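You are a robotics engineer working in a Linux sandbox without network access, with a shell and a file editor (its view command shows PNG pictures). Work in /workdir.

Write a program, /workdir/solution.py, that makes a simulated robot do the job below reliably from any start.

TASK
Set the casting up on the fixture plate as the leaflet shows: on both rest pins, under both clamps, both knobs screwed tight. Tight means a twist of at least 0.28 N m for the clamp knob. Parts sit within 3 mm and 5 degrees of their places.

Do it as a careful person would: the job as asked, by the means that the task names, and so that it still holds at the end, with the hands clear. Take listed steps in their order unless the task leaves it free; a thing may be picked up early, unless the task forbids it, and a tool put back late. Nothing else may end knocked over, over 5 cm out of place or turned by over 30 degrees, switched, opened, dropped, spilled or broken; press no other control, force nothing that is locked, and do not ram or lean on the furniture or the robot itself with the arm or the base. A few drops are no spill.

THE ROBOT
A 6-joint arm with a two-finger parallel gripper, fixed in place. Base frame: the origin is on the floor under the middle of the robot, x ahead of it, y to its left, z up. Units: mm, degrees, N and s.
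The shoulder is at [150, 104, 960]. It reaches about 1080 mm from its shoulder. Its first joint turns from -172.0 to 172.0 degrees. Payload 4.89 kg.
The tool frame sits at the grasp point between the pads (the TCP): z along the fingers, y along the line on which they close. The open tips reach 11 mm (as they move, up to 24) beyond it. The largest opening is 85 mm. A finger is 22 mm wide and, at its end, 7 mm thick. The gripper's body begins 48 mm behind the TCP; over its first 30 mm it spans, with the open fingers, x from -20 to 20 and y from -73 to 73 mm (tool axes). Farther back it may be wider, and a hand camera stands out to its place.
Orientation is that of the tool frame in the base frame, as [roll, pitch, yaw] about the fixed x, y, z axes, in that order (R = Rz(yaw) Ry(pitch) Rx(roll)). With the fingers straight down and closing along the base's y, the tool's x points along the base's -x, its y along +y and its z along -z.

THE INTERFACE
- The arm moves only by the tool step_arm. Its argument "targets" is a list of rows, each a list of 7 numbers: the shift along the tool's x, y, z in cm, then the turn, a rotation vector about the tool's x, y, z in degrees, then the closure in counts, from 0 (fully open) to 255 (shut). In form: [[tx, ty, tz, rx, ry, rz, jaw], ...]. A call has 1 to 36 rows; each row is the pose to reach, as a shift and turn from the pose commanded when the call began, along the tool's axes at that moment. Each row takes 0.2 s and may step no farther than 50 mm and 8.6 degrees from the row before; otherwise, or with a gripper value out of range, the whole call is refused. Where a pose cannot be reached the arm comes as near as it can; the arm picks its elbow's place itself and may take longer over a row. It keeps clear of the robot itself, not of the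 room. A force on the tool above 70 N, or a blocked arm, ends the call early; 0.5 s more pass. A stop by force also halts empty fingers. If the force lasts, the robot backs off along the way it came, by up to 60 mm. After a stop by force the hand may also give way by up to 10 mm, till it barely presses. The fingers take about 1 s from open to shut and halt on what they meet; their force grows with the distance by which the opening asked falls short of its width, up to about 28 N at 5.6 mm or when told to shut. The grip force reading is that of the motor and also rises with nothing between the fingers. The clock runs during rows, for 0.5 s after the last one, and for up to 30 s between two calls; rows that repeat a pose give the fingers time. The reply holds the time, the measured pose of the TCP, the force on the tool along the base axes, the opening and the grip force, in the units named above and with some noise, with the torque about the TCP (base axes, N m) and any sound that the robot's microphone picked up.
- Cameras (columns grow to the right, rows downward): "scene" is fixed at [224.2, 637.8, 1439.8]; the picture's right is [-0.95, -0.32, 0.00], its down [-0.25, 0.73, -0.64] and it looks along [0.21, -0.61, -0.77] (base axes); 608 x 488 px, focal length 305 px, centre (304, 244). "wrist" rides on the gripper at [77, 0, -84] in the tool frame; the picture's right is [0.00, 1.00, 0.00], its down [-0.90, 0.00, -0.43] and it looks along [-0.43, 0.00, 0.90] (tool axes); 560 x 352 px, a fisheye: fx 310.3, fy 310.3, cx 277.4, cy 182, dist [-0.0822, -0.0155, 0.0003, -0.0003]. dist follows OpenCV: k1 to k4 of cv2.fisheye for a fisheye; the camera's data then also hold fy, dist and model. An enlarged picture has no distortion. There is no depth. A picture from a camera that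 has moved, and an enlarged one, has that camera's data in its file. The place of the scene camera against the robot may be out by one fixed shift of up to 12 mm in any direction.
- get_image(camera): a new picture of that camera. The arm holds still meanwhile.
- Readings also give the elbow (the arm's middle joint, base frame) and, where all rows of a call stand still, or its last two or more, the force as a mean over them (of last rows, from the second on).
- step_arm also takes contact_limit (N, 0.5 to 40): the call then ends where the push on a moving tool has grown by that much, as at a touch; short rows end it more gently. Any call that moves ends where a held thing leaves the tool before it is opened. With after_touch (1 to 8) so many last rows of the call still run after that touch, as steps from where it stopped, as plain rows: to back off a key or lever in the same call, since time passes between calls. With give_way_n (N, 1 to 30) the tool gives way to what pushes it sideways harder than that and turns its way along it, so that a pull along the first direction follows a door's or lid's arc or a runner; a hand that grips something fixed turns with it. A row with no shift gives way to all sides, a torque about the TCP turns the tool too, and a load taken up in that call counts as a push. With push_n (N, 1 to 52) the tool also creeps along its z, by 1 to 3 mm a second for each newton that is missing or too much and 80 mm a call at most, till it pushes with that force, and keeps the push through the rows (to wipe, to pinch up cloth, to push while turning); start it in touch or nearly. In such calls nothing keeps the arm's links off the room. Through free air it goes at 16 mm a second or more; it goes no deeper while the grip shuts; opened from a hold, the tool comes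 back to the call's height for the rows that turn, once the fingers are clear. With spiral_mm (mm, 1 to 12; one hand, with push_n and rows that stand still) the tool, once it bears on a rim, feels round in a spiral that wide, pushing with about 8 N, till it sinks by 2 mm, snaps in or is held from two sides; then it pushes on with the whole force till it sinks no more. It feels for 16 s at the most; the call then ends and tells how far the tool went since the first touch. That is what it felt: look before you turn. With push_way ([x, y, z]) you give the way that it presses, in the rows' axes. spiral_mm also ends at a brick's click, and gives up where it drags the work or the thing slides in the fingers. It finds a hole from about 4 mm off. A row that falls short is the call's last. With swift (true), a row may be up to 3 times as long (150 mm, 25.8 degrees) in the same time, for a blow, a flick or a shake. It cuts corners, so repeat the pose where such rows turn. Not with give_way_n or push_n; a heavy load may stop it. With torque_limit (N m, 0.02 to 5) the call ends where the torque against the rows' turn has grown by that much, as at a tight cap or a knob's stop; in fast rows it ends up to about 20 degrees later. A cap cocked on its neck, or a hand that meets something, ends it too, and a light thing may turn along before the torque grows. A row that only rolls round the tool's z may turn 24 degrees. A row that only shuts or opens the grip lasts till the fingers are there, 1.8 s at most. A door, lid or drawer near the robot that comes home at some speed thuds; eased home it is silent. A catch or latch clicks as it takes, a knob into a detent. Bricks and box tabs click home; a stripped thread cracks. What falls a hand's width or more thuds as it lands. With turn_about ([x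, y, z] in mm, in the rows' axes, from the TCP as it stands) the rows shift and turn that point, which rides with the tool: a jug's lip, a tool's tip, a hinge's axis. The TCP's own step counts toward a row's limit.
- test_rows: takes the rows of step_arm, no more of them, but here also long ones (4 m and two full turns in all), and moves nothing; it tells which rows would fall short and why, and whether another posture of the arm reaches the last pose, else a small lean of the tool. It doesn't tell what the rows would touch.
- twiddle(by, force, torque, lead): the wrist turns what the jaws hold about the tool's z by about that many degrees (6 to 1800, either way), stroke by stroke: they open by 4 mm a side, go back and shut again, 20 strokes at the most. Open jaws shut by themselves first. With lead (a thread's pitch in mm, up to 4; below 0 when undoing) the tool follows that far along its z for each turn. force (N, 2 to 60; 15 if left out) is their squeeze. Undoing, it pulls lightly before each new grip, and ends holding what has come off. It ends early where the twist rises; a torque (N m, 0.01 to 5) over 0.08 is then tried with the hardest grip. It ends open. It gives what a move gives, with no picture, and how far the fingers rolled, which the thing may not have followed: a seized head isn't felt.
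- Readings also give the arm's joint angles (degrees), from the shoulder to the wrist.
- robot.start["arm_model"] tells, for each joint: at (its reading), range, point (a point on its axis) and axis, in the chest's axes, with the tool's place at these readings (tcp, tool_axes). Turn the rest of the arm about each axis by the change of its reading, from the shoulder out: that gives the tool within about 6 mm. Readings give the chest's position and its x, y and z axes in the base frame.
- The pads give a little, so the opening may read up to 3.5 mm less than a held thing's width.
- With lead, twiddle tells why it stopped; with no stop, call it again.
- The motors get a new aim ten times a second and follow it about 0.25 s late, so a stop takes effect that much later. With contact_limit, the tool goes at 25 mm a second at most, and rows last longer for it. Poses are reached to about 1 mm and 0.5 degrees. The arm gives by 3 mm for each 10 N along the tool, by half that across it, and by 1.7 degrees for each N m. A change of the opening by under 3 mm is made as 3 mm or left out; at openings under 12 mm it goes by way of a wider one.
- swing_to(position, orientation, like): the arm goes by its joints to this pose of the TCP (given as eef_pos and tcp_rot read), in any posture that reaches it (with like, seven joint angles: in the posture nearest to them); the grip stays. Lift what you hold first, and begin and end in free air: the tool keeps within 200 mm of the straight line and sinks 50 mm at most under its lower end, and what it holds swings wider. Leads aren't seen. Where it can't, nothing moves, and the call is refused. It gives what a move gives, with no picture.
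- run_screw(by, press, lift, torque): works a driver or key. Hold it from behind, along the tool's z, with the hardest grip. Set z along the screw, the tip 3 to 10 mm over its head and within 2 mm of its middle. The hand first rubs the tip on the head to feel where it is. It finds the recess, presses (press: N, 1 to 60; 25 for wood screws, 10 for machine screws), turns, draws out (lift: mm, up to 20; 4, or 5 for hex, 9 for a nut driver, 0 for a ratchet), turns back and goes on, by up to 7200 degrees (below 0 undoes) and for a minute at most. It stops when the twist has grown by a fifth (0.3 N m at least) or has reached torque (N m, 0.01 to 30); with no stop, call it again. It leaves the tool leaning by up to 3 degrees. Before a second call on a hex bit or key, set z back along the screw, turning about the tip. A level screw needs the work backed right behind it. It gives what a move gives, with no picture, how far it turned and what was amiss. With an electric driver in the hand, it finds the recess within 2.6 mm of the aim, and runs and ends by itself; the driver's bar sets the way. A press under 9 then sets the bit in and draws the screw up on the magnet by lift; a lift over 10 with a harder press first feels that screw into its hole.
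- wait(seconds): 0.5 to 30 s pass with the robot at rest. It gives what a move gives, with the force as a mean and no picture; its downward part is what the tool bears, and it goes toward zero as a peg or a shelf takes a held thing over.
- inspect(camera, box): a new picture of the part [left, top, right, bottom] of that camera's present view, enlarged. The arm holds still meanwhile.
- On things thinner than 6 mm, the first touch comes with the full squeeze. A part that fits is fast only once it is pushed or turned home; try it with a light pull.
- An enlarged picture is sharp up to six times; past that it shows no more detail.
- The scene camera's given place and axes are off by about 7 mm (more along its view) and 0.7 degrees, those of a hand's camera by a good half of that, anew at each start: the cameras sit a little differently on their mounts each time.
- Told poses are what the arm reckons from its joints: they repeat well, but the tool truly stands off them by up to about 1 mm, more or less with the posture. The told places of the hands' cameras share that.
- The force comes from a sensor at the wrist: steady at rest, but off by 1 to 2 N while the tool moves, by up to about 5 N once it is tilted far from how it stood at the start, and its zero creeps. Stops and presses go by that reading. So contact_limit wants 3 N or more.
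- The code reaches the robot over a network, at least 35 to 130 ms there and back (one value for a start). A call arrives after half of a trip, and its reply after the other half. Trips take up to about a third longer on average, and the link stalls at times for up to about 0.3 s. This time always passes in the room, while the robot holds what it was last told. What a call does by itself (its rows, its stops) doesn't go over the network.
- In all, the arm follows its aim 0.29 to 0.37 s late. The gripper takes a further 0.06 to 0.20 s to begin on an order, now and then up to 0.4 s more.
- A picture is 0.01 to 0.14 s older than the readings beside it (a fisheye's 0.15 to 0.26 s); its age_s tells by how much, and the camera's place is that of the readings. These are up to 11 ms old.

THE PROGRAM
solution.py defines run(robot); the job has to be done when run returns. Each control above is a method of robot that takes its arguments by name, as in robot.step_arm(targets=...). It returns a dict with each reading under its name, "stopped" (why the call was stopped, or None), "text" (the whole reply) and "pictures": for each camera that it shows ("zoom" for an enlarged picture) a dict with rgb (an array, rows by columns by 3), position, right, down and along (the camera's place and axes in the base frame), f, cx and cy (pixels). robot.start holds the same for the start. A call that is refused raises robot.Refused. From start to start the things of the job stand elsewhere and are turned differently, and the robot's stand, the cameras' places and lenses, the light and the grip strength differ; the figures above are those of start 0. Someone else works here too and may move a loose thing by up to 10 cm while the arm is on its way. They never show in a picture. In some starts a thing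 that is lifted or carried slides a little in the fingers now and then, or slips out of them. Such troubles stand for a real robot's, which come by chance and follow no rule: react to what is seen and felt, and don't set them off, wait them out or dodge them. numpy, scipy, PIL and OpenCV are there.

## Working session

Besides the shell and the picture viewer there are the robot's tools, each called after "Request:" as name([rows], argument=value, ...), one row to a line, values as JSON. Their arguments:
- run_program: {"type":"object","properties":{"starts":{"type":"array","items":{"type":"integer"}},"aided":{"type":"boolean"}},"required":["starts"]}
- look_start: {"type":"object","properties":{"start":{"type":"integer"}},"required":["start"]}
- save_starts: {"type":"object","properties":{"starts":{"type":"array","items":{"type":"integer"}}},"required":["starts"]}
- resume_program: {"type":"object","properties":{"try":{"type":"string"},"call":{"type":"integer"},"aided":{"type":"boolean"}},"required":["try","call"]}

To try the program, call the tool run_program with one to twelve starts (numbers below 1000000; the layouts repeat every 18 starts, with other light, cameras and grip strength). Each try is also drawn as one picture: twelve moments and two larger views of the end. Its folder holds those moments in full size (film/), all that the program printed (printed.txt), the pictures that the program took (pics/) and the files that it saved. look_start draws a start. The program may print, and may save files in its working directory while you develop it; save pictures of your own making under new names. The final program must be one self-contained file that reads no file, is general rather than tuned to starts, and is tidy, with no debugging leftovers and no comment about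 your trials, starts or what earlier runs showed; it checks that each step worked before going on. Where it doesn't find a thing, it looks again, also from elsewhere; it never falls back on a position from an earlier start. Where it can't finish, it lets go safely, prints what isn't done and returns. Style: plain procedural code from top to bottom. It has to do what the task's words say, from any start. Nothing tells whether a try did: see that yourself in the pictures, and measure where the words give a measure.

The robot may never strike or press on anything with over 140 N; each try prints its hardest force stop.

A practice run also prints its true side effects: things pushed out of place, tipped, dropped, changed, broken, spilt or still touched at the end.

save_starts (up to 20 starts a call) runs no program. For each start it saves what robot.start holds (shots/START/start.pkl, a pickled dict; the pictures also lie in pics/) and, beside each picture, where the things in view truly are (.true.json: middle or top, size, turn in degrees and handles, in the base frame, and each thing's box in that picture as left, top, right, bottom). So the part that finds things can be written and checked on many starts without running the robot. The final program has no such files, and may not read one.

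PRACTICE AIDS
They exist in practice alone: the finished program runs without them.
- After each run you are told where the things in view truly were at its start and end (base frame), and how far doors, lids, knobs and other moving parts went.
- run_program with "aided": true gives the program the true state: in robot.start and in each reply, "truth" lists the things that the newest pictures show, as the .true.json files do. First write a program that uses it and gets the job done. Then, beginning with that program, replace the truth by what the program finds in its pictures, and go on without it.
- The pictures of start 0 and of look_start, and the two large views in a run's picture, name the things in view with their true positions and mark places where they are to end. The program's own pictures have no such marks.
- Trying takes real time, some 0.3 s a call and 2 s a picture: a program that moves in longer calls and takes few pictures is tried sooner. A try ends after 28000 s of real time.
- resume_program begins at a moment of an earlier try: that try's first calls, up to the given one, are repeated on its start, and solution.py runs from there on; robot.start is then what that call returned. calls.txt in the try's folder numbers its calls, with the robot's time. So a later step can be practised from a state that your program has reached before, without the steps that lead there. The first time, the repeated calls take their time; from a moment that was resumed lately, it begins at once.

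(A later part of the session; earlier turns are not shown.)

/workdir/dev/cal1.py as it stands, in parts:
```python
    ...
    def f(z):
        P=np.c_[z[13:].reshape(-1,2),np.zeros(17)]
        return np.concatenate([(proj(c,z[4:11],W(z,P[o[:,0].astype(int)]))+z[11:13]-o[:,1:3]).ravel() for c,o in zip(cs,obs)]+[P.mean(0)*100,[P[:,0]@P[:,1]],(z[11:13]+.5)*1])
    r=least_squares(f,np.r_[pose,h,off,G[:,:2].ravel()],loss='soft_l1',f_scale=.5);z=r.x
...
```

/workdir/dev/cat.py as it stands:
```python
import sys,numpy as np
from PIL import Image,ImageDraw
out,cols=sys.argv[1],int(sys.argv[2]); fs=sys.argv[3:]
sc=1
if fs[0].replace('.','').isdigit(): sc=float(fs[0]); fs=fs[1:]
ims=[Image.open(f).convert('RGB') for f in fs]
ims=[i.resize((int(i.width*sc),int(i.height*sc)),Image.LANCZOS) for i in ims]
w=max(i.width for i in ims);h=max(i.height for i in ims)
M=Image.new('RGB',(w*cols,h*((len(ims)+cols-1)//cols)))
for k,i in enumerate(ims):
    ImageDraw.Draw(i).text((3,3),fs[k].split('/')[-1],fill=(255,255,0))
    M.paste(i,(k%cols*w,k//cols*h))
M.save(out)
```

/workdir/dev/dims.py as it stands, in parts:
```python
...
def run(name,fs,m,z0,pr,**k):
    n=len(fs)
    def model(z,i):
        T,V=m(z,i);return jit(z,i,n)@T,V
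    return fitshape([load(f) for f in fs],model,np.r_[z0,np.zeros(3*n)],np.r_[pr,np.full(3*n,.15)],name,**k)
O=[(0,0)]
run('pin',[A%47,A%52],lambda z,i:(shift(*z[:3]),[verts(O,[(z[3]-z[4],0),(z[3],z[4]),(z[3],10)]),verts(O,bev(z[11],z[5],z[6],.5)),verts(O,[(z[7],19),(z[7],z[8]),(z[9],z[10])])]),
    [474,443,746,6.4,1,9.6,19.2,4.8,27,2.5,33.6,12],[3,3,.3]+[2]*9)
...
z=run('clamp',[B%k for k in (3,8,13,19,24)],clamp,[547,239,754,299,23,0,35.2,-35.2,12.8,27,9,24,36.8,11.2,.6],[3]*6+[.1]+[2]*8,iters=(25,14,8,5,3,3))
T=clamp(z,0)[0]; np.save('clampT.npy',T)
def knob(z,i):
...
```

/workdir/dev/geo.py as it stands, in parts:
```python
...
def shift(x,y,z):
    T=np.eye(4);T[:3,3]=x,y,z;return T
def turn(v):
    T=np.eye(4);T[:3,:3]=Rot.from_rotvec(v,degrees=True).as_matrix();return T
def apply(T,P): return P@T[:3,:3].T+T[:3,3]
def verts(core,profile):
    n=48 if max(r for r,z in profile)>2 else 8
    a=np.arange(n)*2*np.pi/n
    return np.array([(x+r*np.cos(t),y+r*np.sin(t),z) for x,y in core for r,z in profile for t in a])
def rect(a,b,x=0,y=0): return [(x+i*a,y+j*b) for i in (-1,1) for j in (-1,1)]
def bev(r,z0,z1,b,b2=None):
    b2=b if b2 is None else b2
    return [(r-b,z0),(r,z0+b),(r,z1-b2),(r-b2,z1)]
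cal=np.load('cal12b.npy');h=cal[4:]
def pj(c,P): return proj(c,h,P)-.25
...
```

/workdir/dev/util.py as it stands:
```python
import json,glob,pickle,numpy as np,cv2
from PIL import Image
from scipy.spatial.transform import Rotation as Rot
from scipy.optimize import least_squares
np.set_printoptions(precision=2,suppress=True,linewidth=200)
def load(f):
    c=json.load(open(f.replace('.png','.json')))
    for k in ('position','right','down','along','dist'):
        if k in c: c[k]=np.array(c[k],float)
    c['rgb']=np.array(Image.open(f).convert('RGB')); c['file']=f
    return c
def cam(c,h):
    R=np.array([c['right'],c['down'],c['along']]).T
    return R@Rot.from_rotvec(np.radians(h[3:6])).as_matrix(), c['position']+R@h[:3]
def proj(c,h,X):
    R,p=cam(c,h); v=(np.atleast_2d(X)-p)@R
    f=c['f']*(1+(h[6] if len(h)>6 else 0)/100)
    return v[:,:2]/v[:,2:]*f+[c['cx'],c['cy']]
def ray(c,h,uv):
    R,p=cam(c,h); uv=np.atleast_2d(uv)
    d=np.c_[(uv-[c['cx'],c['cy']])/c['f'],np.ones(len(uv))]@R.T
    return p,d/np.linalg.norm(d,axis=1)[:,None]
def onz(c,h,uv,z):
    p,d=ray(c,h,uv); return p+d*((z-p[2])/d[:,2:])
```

View /workdir/dev/a.png

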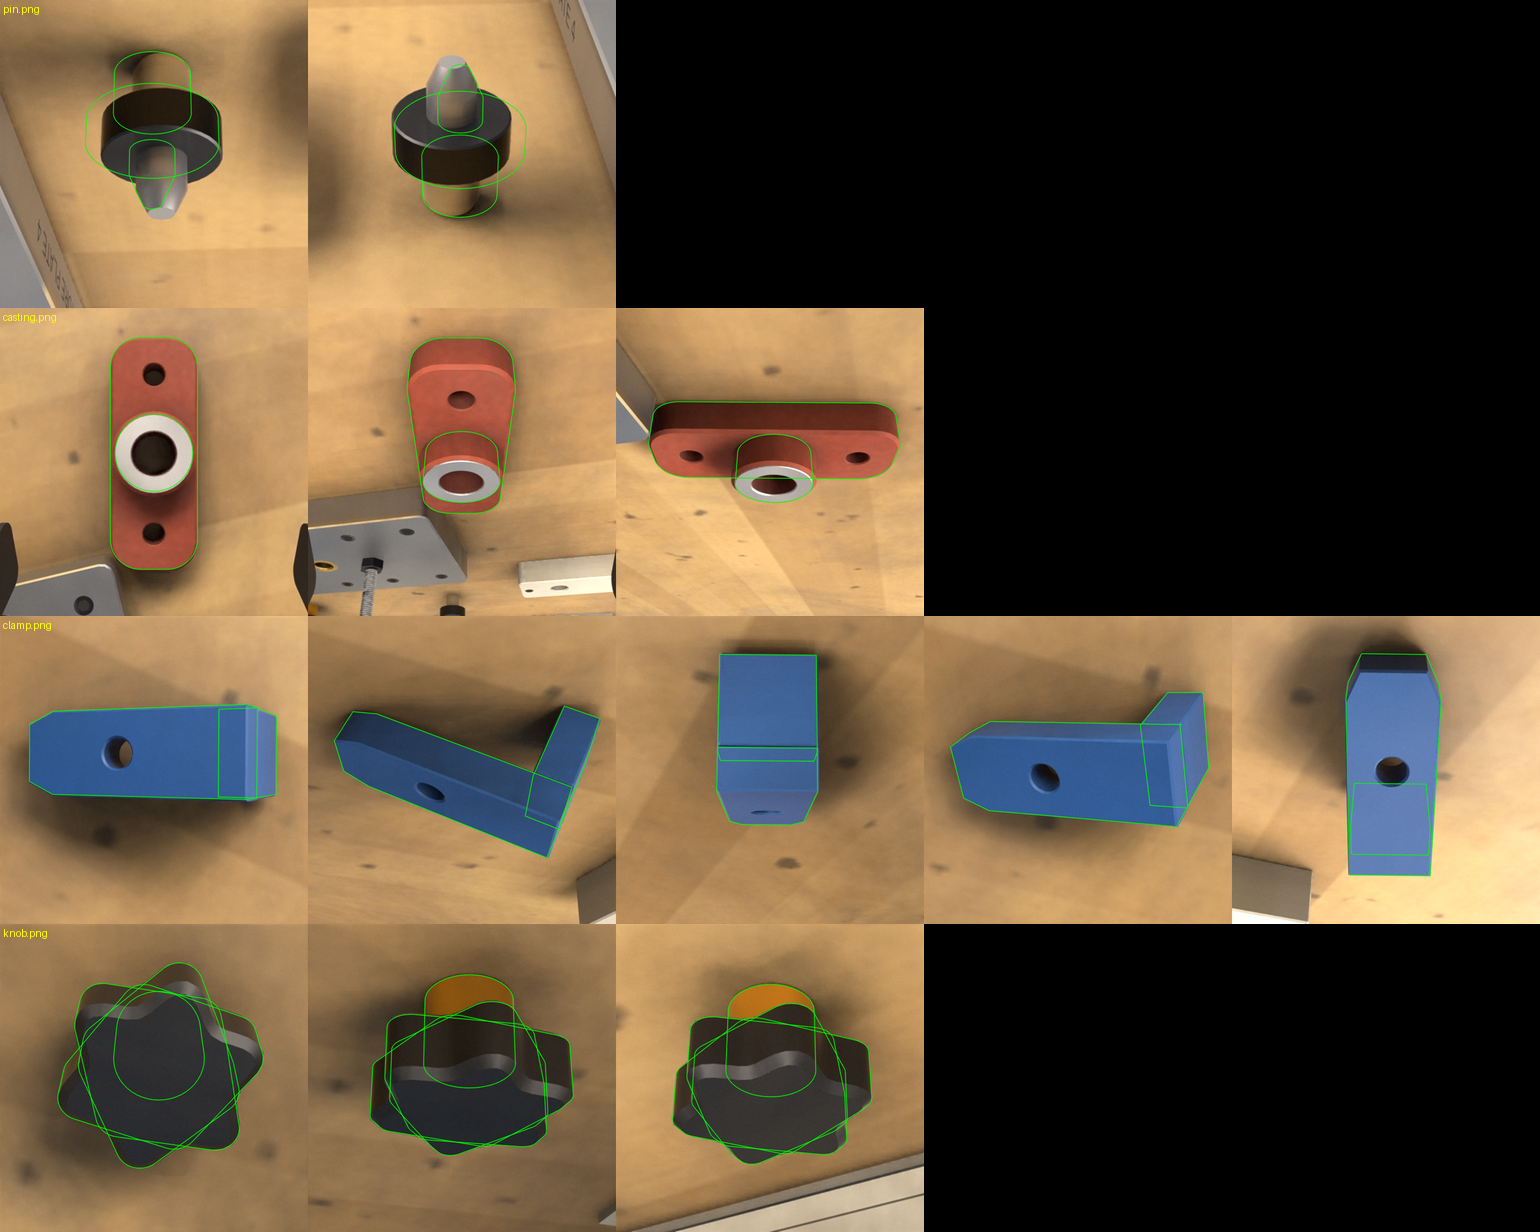

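```bash
cd /workdir/dev; sed 's/(z\[11:13\]+.5)\*1\]/(z[11:13]+.5)*1,[z[10]*1000]]/; s/cal12b/cal12c/; s/loss=.soft_l1.,//' cal1.py > cal2.py; python3 cal2.py | sed -n '3,4p'; sed 's/cal12b/cal12d/; s/loss=.soft_l1.,//; s/\[:11\]\]/[1:9]]/' cal1.py > cal3.py; python3 cal3.py | sed -n '3,4p'
cat > dims2.py <<'E'
exec(open('dims.py').read().split("run('pin'")[0])
run('pin',[A%47,A%52],lambda z,i:(shift(*z[:3]),[verts(O,[(z[3]-z[4],0),(z[3],z[4]),(z[3],10)]),verts(O,bev(z[11],z[5],z[6],.5)),verts(O,[(z[7],19),(z[7],z[8]),(z[9],z[10])])]),
    [472.5,443,746,6.,1,9.6,19.2,4.8,27,2.5,33.6,12],[3,3,.3]+[2]*9,iters=(20,14,8,5,3,3))
run('casting',[A%57,A%62,B%44],lambda z,i:(shift(*z[:3])@turn([0,0,z[3]]),[verts(rect(z[4]-z[6],z[5]-z[6]),bev(z[6],0,z[7],z[8],z[8])),verts(O,[(z[9],14),(z[9],z[10]-z[11]),(z[9]-z[11],z[10])])]),
    [444.2,694.6,746,171,56,20.8,14,16,1.2,17.6,30.4,1.6],[3,3,.3,3]+[2,2,2,2,.01,.3,2,.01])
from scipy.ndimage import map_coordinates
def ortho(c,T,xr,yr,s,grid=5):
    X,Y=np.meshgrid(np.arange(*xr,1/s),np.arange(*yr,1/s)[::-1]);uv=pj(c,apply(T,np.c_[X.ravel(),Y.ravel(),0*X.ravel()])).reshape(*X.shape,2).astype(np.float32)
    im=np.clip(cv2.remap(c['rgb'],uv,None,cv2.INTER_CUBIC)*1.4,0,255).astype(np.uint8);o=im.copy()
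    for x in range(-1000,1000,grid):
        u=int(round((x-xr[0])*s));v=im.shape[0]-1-int(round((x-yr[0])*s))
        cv2.line(o,(u,0),(u,5000),(0,255,0),1);cv2.line(o,(0,v),(5000,v),(0,255,0),1)
    im=(im*.8+o*.2).astype(np.uint8)
    for x in range(-1000,1000,grid*2):
        u=int(round((x-xr[0])*s));v=im.shape[0]-1-int(round((x-yr[0])*s))
        cv2.putText(im,str(x),(u,12),0,.4,(255,255,0));cv2.putText(im,str(x),(0,v),0,.4,(255,255,0))
    return im
P=shift(*cal[:3])@turn([0,0,cal[3]-180])
C=np.load('clampT.npy')
ims=[ortho(load(B%3),C@shift(0,0,37.0),(-40,40),(-20,20),8),ortho(load(A%42),P@turn([90,0,0]),(20,100),(-5,65),8),
ortho(load(A%32),P@turn([90,0,0]),(20,100),(-5,65),8),ortho(load(A%42),P,(20,100),(-20,20),8),ortho(load(A%7),P,(-160,160),(-80,80),2,10),ortho(load(A%57),shift(444.2,694.6,762)@turn([0,0,171]),(-20,60),(-25,25),8)]
for i,m in enumerate(ims): Image.fromarray(m).save(f'o{i}.png')
E
python3 dims2.py; python3 cat.py a.png 3 o[0-5].png
```

```text
[556.03 541.84 766.07  94.21] [-0.17  5.57 -4.52  0.47  0.06 -0.1  -0.  ] [-0.42 -0.02] 0.3809300562223015 311
[[-113.87 -113.8   -75.69  -75.79  -38.21  -38.47    0.13   -0.11   38.4    38.28   75.75   75.5   113.92  113.81   -0.02  -38.19   38.37]
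[556.04 541.76 765.76  94.43] [ 0.56  4.78 -1.4   0.45  0.   -0.29 -0.43] [ 0.2  -0.75] 0.12664076830123894 254
[[-113.26 -113.18  -75.19  -75.13  -38.07  -38.05    0.      0.02   38.09   38.07   75.14   75.15  113.18  113.13    0.01  -38.02   38.11]
pin [472.1  442.36 745.99   6.     1.66  13.55  22.74   5.04  29.49   4.22  31.61  12.09   0.01  -0.18  -0.04  -0.01   0.17   0.04] 0.20965395423039634
casting [444.11 694.64 745.38 170.98  56.63  21.28  14.74  16.68   1.2   17.05  27.72   1.6    0.     0.1   -1.27   0.05   0.03   0.13  -0.05  -0.33  -0.03] 0.35574990978403775
```

View /workdir/dev/a.png

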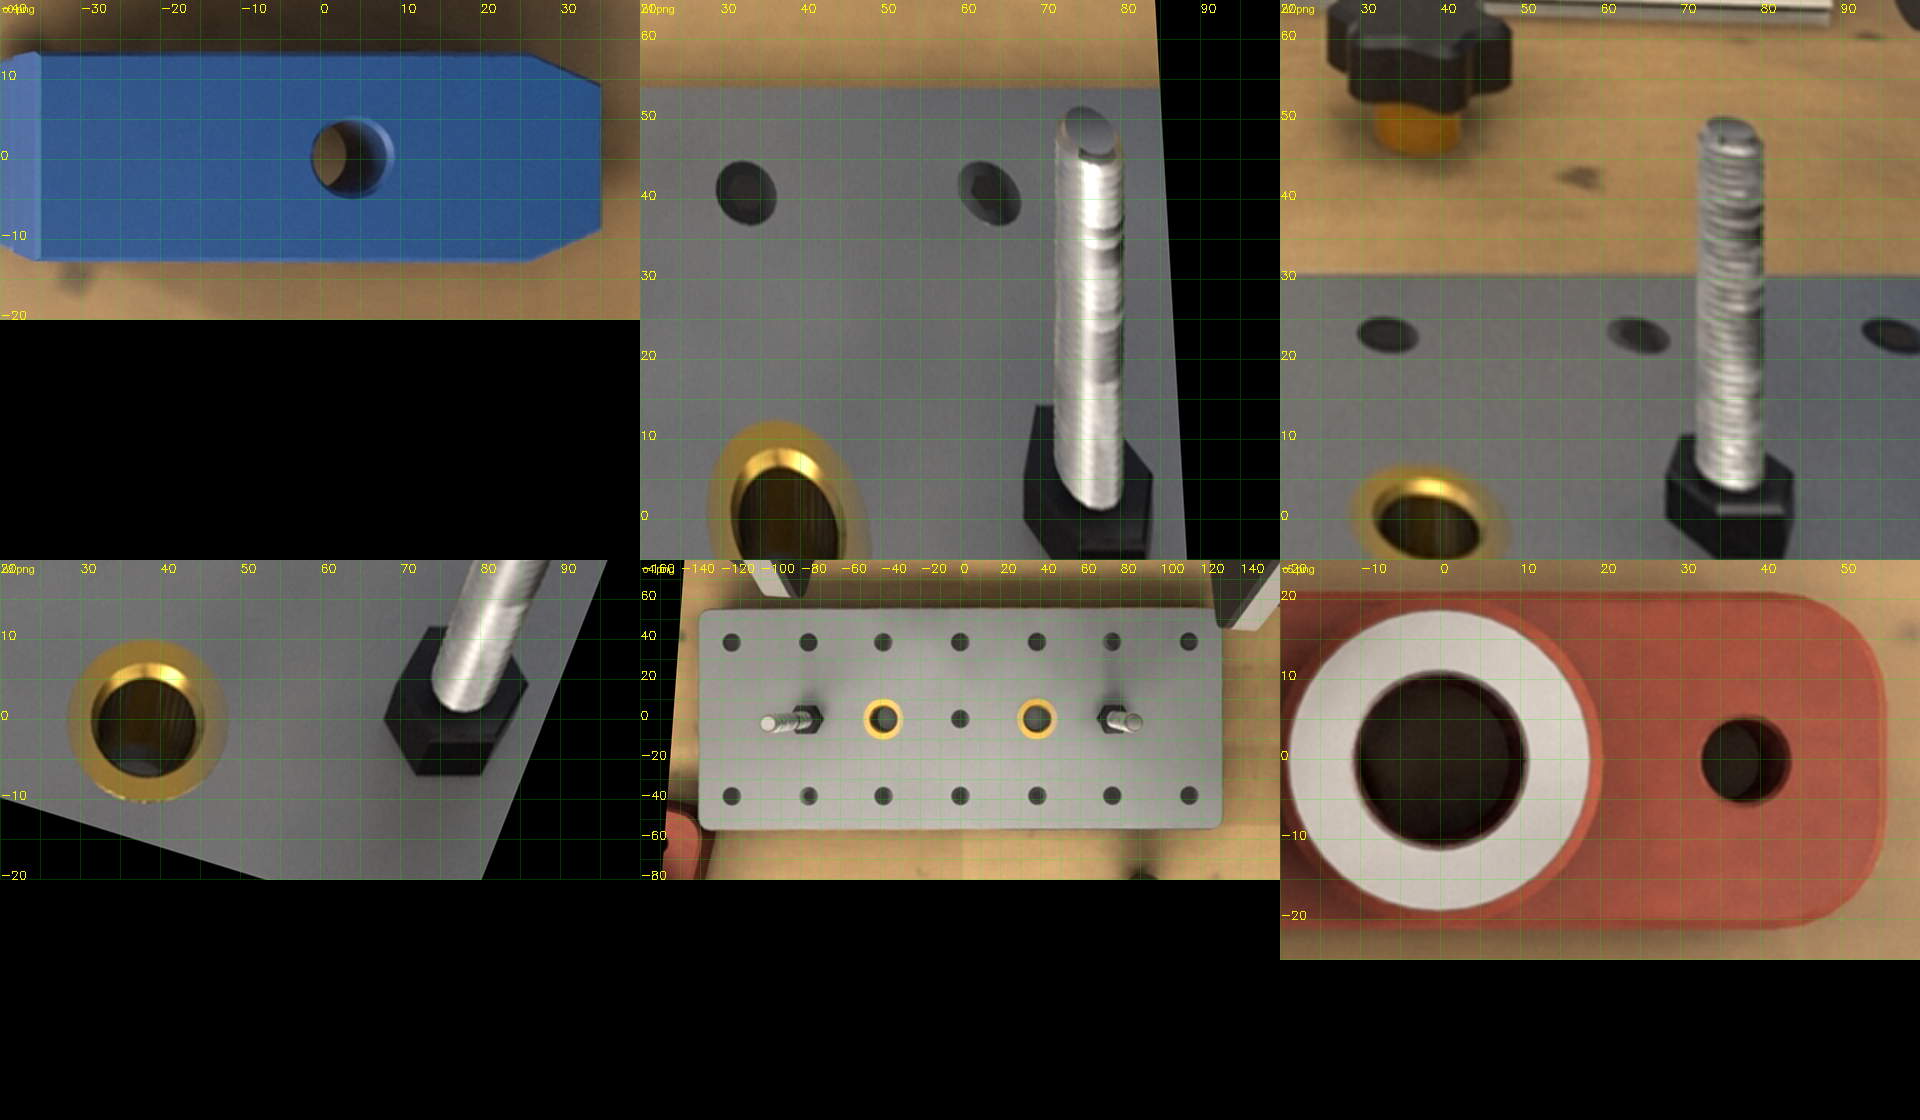

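```bash
cd /workdir/dev; cat > cal4.py <<'E'
exec(open('cal3.py').read().split("print(G.T)")[0])
G=np.array([[i,j*38,0] for i in (-113,-75,-38,0,38,75,113) for j in (-1,1)]+[[0,0,0],[-38,0,0],[38,0,0]],float)
for wf,o0 in [(0,-.5),(1000,0),(1000,-.5)]:
    f=lambda z:np.concatenate([(proj(c,z[4:11],W(z,G[o[:,0].astype(int)]))+o0-o[:,1:3]).ravel() for c,o in zip(cs,obs)]+[[z[10]*wf]])
    r=least_squares(f,np.r_[pose,h]);print(r.x,np.std(r.fun), np.sqrt(np.diag(np.linalg.inv(r.jac.T@r.jac)))*.15)
np.save('cal12b.npy',r.x)
for c,o in zip(cs,obs):
    k=o[:,0].astype(int)
    e=(proj(c,r.x[4:],W(r.x,G[k]))-.5-o[:,1:3]); print(len(k),e.mean(0),e.std(0))
E
python3 cal4.py | tail -n 11; sed -i 's/-\.25$/-.5/' geo.py; python3 dims.py | tail -n 5; sed -i 's/\[472.5,443,746,6.,1,9.6,19.2,4.8,27,2.5,33.6,12\]/[472.5,442.5,746,6.,1.5,11,21,5,29,2.7,34,12]/' dims2.py; python3 dims2.py; python3 cat.py a.png 1 pin.png casting.png
```

```text
[556.08 541.73 765.79  94.36   0.59   4.75  -1.56   0.42  -0.08  -0.22  -0.21] 0.1492991713253407 [0.01 0.01 0.03 0.02 0.07 0.09 0.26 0.02 0.01 0.02 0.1 ]
[556.06 541.73 765.81  94.41   0.53   4.75  -2.15   0.36  -0.01  -0.27  -0.  ] 0.1437898986905154 [0.01 0.01 0.03 0.02 0.07 0.09 0.04 0.02 0.01 0.02 0.  ]
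[556.08 541.73 765.77  94.36   0.58   4.71  -2.1    0.41  -0.08  -0.23  -0.  ] 0.15057437023621828 [0.01 0.01 0.03 0.02 0.07 0.09 0.04 0.02 0.01 0.02 0.  ]
17 [-0.1  -0.08] [0.17 0.12]
17 [-0.13  0.1 ] [0.1  0.08]
17 [ 0.08 -0.01] [0.04 0.08]
16 [-0.02 -0.01] [0.13 0.12]
14 [-0.11 -0.05] [0.07 0.05]
15 [0.04 0.11] [0.11 0.05]
15 [-0.02  0.05] [0.06 0.11]
13 [ 0.22 -0.1 ] [0.18 0.26]
casting [443.99 694.83 745.99 171.06  55.88  21.02  14.64  15.87  -0.    17.02  29.96  -0.1    1.64  -0.23   0.17  -1.     0.1    0.07   0.24   0.01  -0.54   0.03] 0.31766798134478336
clamp [545.29 239.3  754.17 298.89  23.32   0.01  35.15 -34.55  12.72  26.83   8.91  25.1   36.36  11.3    0.    -0.15   0.01  -0.5   -0.13   0.09   0.16   0.62  -0.     0.26   0.05   0.04   0.07  -0.08
  -0.13  -0.31] 0.2639118135054588
knob [ 866.63  307.92  745.86 -114.65  702.71  494.92  746.03 -164.74   15.38   11.03    4.67   13.86   26.83    0.05    9.07    1.96   -0.06    0.17    0.07    0.05   -0.16   -0.17   -0.     -0.
    0.01] 0.2531426973902313
pin [472.12 442.94 745.98   5.94   1.57  13.31  22.41   4.98  29.24   2.61  34.34  11.96  -0.16  -0.41  -0.51   0.15   0.51   0.26] 0.2012082180090573
casting [443.92 694.87 745.08 170.99  55.87  20.96  14.44  16.57   1.2   17.43  31.71   1.6   -0.16   0.13  -1.26   0.03   0.02   0.17   0.08  -0.53  -0.04] 0.3878599652096
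```

View /workdir/dev/a.png

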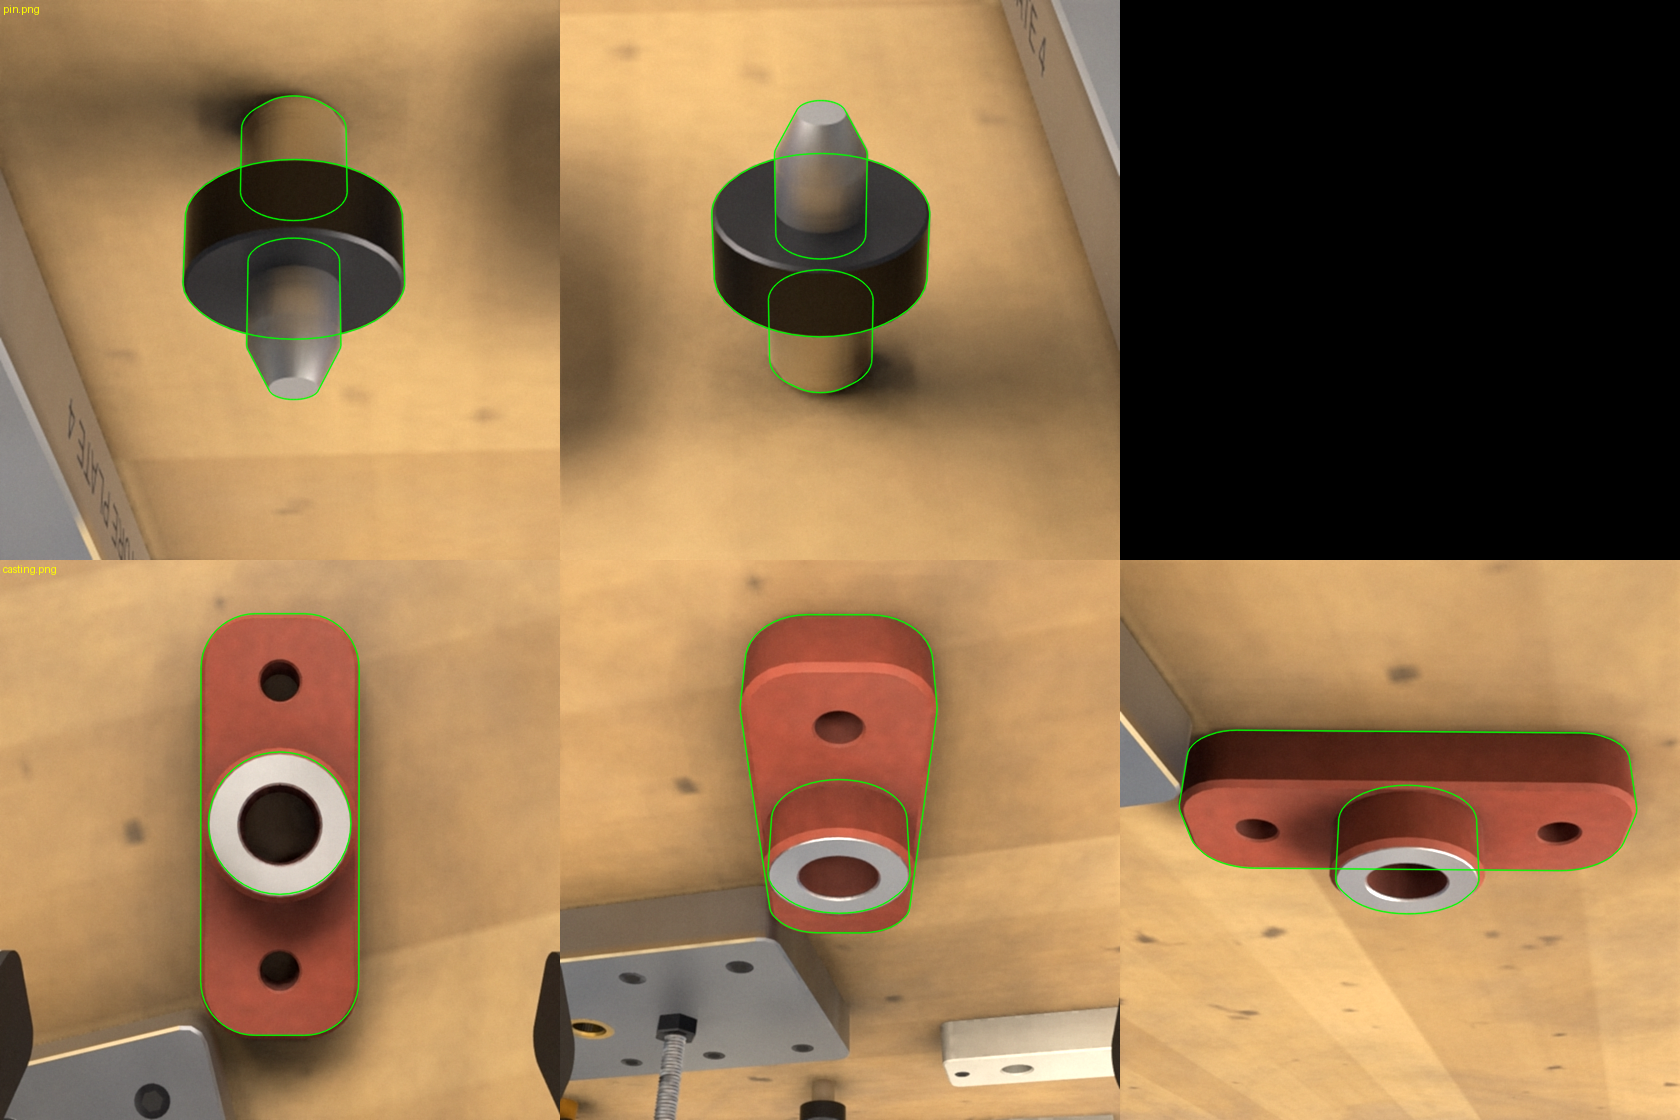

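```bash
mkdir -p /workdir/src; cd /workdir/src; cat > 10_shapes.py <<'E'
"""Sets the bearing casting up on the fixture plate: pins, casting, clamps, knobs.

Poses are 4 x 4 matrices in the base frame; units are mm, degrees and N.
Every thing, and the hand, is modelled as a few convex pieces. The same pieces
serve to find a thing in the pictures and to keep the arm clear of it.
"""
from functools import lru_cache

import cv2
import numpy as np
from numpy.linalg import inv, norm
from scipy.optimize import least_squares
from scipy.spatial import ConvexHull
from scipy.spatial.transform import Rotation

UP = np.array([0.0, 0.0, 1.0])
state = {}


# ---------------------------------------------------------------- geometry

def shift(*offset):
    pose = np.eye(4)
    pose[:3, 3] = np.ravel(offset)
    return pose


def turn(*vector):
    pose = np.eye(4)
    pose[:3, :3] = cv2.Rodrigues(np.radians(np.ravel(vector), dtype=float))[0]
    return pose


def frame(x_axis, z_axis, origin):
    pose = shift(origin)
    pose[:3, :3] = np.array([x_axis, np.cross(z_axis, x_axis), z_axis]).T
    return pose


def placed(pose, points):
    return np.asarray(points) @ pose[:3, :3].T + pose[:3, 3]


def nudged(pose, step):
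    """The pose shifted by step[:3] and turned about its origin by step[3:], in base axes."""
    return shift(pose[:3, 3] + step[:3]) @ turn(step[3:]) @ shift(-pose[:3, 3]) @ pose


def difference(pose, origin):
    """The step that nudges origin to pose."""
    vector = Rotation.from_matrix(pose[:3, :3] @ origin[:3, :3].T).as_rotvec(degrees=True)
    return np.r_[pose[:3, 3] - origin[:3, 3], vector]


def unit(vector):
    return vector / np.maximum(norm(vector, axis=-1, keepdims=True), 1e-9)


def angle(a, b):
    return np.degrees(np.arccos(np.clip(unit(a) @ unit(b), -1, 1)))


# ------------------------------------------------------------------ shapes

def hull(colour, points):
    """A convex piece: its corners, its planes, and samples of its edges."""
    body = ConvexHull(points)
    normals = body.equations[:, :3]
    spacing = max(1.2, norm(np.ptp(body.points, axis=0)) / 70)
    edges = []
    for face, neighbours in enumerate(body.neighbors):
        for corner, other in enumerate(neighbours):
            if other > face and normals[face] @ normals[other] < 0.9999:
                a, b = body.points[np.delete(body.simplices[face], corner)]
                count = round(norm(b - a) / spacing)
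                edges += [(a + (b - a) * (k + 0.5) / count, unit(b - a), normals[face], normals[other])
                          for k in range(count)]
    return {"colour": colour, "corners": body.points[body.vertices], "edges": np.array(edges),
            "planes": np.unique(body.equations.round(4), axis=0)}


def prism(colour, core, profile, pose=np.eye(4)):
    """The flat figure core, widened by a radius at each height of the profile."""
    count = 40 if max(radius for radius, _ in profile) > 4.9 else 20
    ways = np.linspace(0, 2 * np.pi, count, endpoint=False)
    return hull(colour, placed(pose, [(x + radius * np.cos(a), y + radius * np.sin(a), z)
                                      for x, y in core for radius, z in profile for a in ways]))


def block(colour, xs, ys, zs, pose=np.eye(4)):
    return hull(colour, placed(pose, [(x, y, z) for x in xs for y in ys for z in zs]))


def oblong(x, y):
    return [(x, y), (-x, y), (-x, -y), (x, -y)]


AXIS = [(0, 0)]
PLATE_THICKNESS = 20
BUSH_X, STUD_X, STUD_HEIGHT = 38, 75, 48
HOLES = np.array([(x, y, 0) for x in (-113, -75, -38, 0, 38, 75, 113) for y in (-38, 38)]
                 + [(0, 0, 0), (-BUSH_X, 0, 0), (BUSH_X, 0, 0)], float)

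# A part's origin lies in its underside, on the axis along which it is fitted.
# The plate's origin is the middle of its top, the leaflet's that of its front edge.
SHAPES = {
    "pin": [prism("black", AXIS, [(11.5, 13), (12, 13.5), (12, 21.5), (11.5, 22)]),
            prism("steel", AXIS, [(4.5, 0), (6, 1.5), (6, 13)]),
            prism("steel", AXIS, [(5, 22), (5, 29), (2.6, 34)])],
    "casting": [prism("red", oblong(41.5, 6.5), [(14.5, 0), (14.5, 14.5), (13, 16)]),
                prism("red", AXIS, [(19, 16), (18.5, 28.5), (17, 30)])],
    "clamp": [prism("blue", [(x, side * y) for x, y in ((-37.5, 12.5), (23.4, 12.5), (31.5, 8.7))
                             for side in (-1, 1)], [(0, 25), (0.5, 25.5), (0.5, 36.5), (0, 37)]),
              block("blue", (-38, -27), (-12.8, 12.8), (0, 25.5))],
    "knob": [prism("black", [(15.3, 0), (0, 11), (-15.3, 0), (0, -11)],
                   [(4.7, 14), (4.7, 25), (2.7, 27)], turn(0, 0, a)) for a in (0, 60, 120)]
            + [prism("orange", AXIS, [(9, 0), (9, 14)])],
    "rack": [prism("pale", oblong(46, 13), [(4, 0), (4, 16)])],
    "bar": [block("pale", (-50, 50), (-9, 9), (0, 25))],
    "plate": [prism("grey", oblong(125, 50), [(5, -PLATE_THICKNESS), (5, 0)])]
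             + [prism("steel", [(x, 0)], [(4, 6), (4, STUD_HEIGHT)]) for x in (-STUD_X, STUD_X)]
             + [prism("black", [(x, 0)], [(8, 0), (8, 6.5)]) for x in (-STUD_X, STUD_X)],
    "leaflet": [hull("pale", [(x, y, z) for x in (-210, 210)
                              for y, z in ((0, 0), (140, 266), (193, 0))])],
}


def tip_reach(opening):
    """How far the fingertips stand beyond the TCP."""
    return np.sqrt(57.5 ** 2 - (opening / 2 - 5.7) ** 2) - 33


HAND_BODY = [prism("black", AXIS, [(39, -200), (39, -88), (25, -64)]),
             block("black", (-56, -36), (-20, 20), (-120, -68)),
             block("black", (-18, 18), (-18, 18), (-38, -9), shift(78, 0, -84) @ turn(0, -25.5, 0))]


@lru_cache(maxsize=None)
def hand_shape(opening):
    inner, tip = opening / 2, tip_reach(opening)
    sections = [(11, [(inner, tip), (inner + 7.5, tip), (inner + 7.5, tip - 38), (inner, tip - 38)]),
                (9, [(inner + 7, tip - 14), (inner + 13, tip - 19), (inner + 19, tip - 40),
                     (inner + 7, tip - 40)]),
                (19.5, [(inner + 2, tip - 41), (inner + 12, tip - 38), (inner + 31, tip - 48),
                        (min(69, inner + 52), -88), (8, -80)])]
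    return [hull("black", [(x, side * y, z) for x in (-half, half) for y, z in figure])
            for half, figure in sections for side in (-1, 1)] + HAND_BODY


E
cd ../dev; cat > ov.py <<'E'
from util import *
exec(open('../src/10_shapes.py').read())
cal=np.load('cal12b.npy');h=cal[4:]
def pj(c,P,h):
    R,p=cam(c,h); v=(P-p)@R
    if 'dist' in c:
        r=np.hypot(v[:,0],v[:,1]);t=np.arctan2(r,v[:,2]);k=c['dist'];s=t*(1+k[0]*t**2+k[1]*t**4+k[2]*t**6+k[3]*t**8)/r
    else: s=1/v[:,2]
    return v[:,:2]*s[:,None]*c['f']+[c['cx']-.5,c['cy']-.5]
def draw(c,items,h=h,sc=1):
    im=cv2.resize((255*(c['rgb']/255)**.6).astype(np.uint8),None,fx=sc,fy=sc,interpolation=cv2.INTER_CUBIC)
    for T,sh in items:
        for p in sh:
            uv=pj(c,placed(T,p['corners']),h)
            if abs(uv).max()<1500: cv2.polylines(im,[cv2.convexHull((((uv+.5)*sc-.5)*16).astype(np.int32))],True,(0,255,0),1,cv2.LINE_AA,4)
    return im
L=pickle.load(open('../runs/005_start12/log.pkl','rb'))[-8:]
for i,((tag,p,R,r),w) in enumerate(zip(L,[85,85,85,85,43,43,0,0])):
    T=shift(p);T[:3,:3]=R;c=list(r['pictures'].values())[0]
    Image.fromarray(draw(c,[(T,hand_shape(w)[:7 if i%2 else 9])],h if i%2 else np.zeros(7),1.08 if i%2 else 1)).save(f'o{i}.png')
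E
python3 ov.py; python3 cat.py a.png 3 o0.png o2.png o6.png o3.png o5.png o7.png
```

```text
(no output)
```

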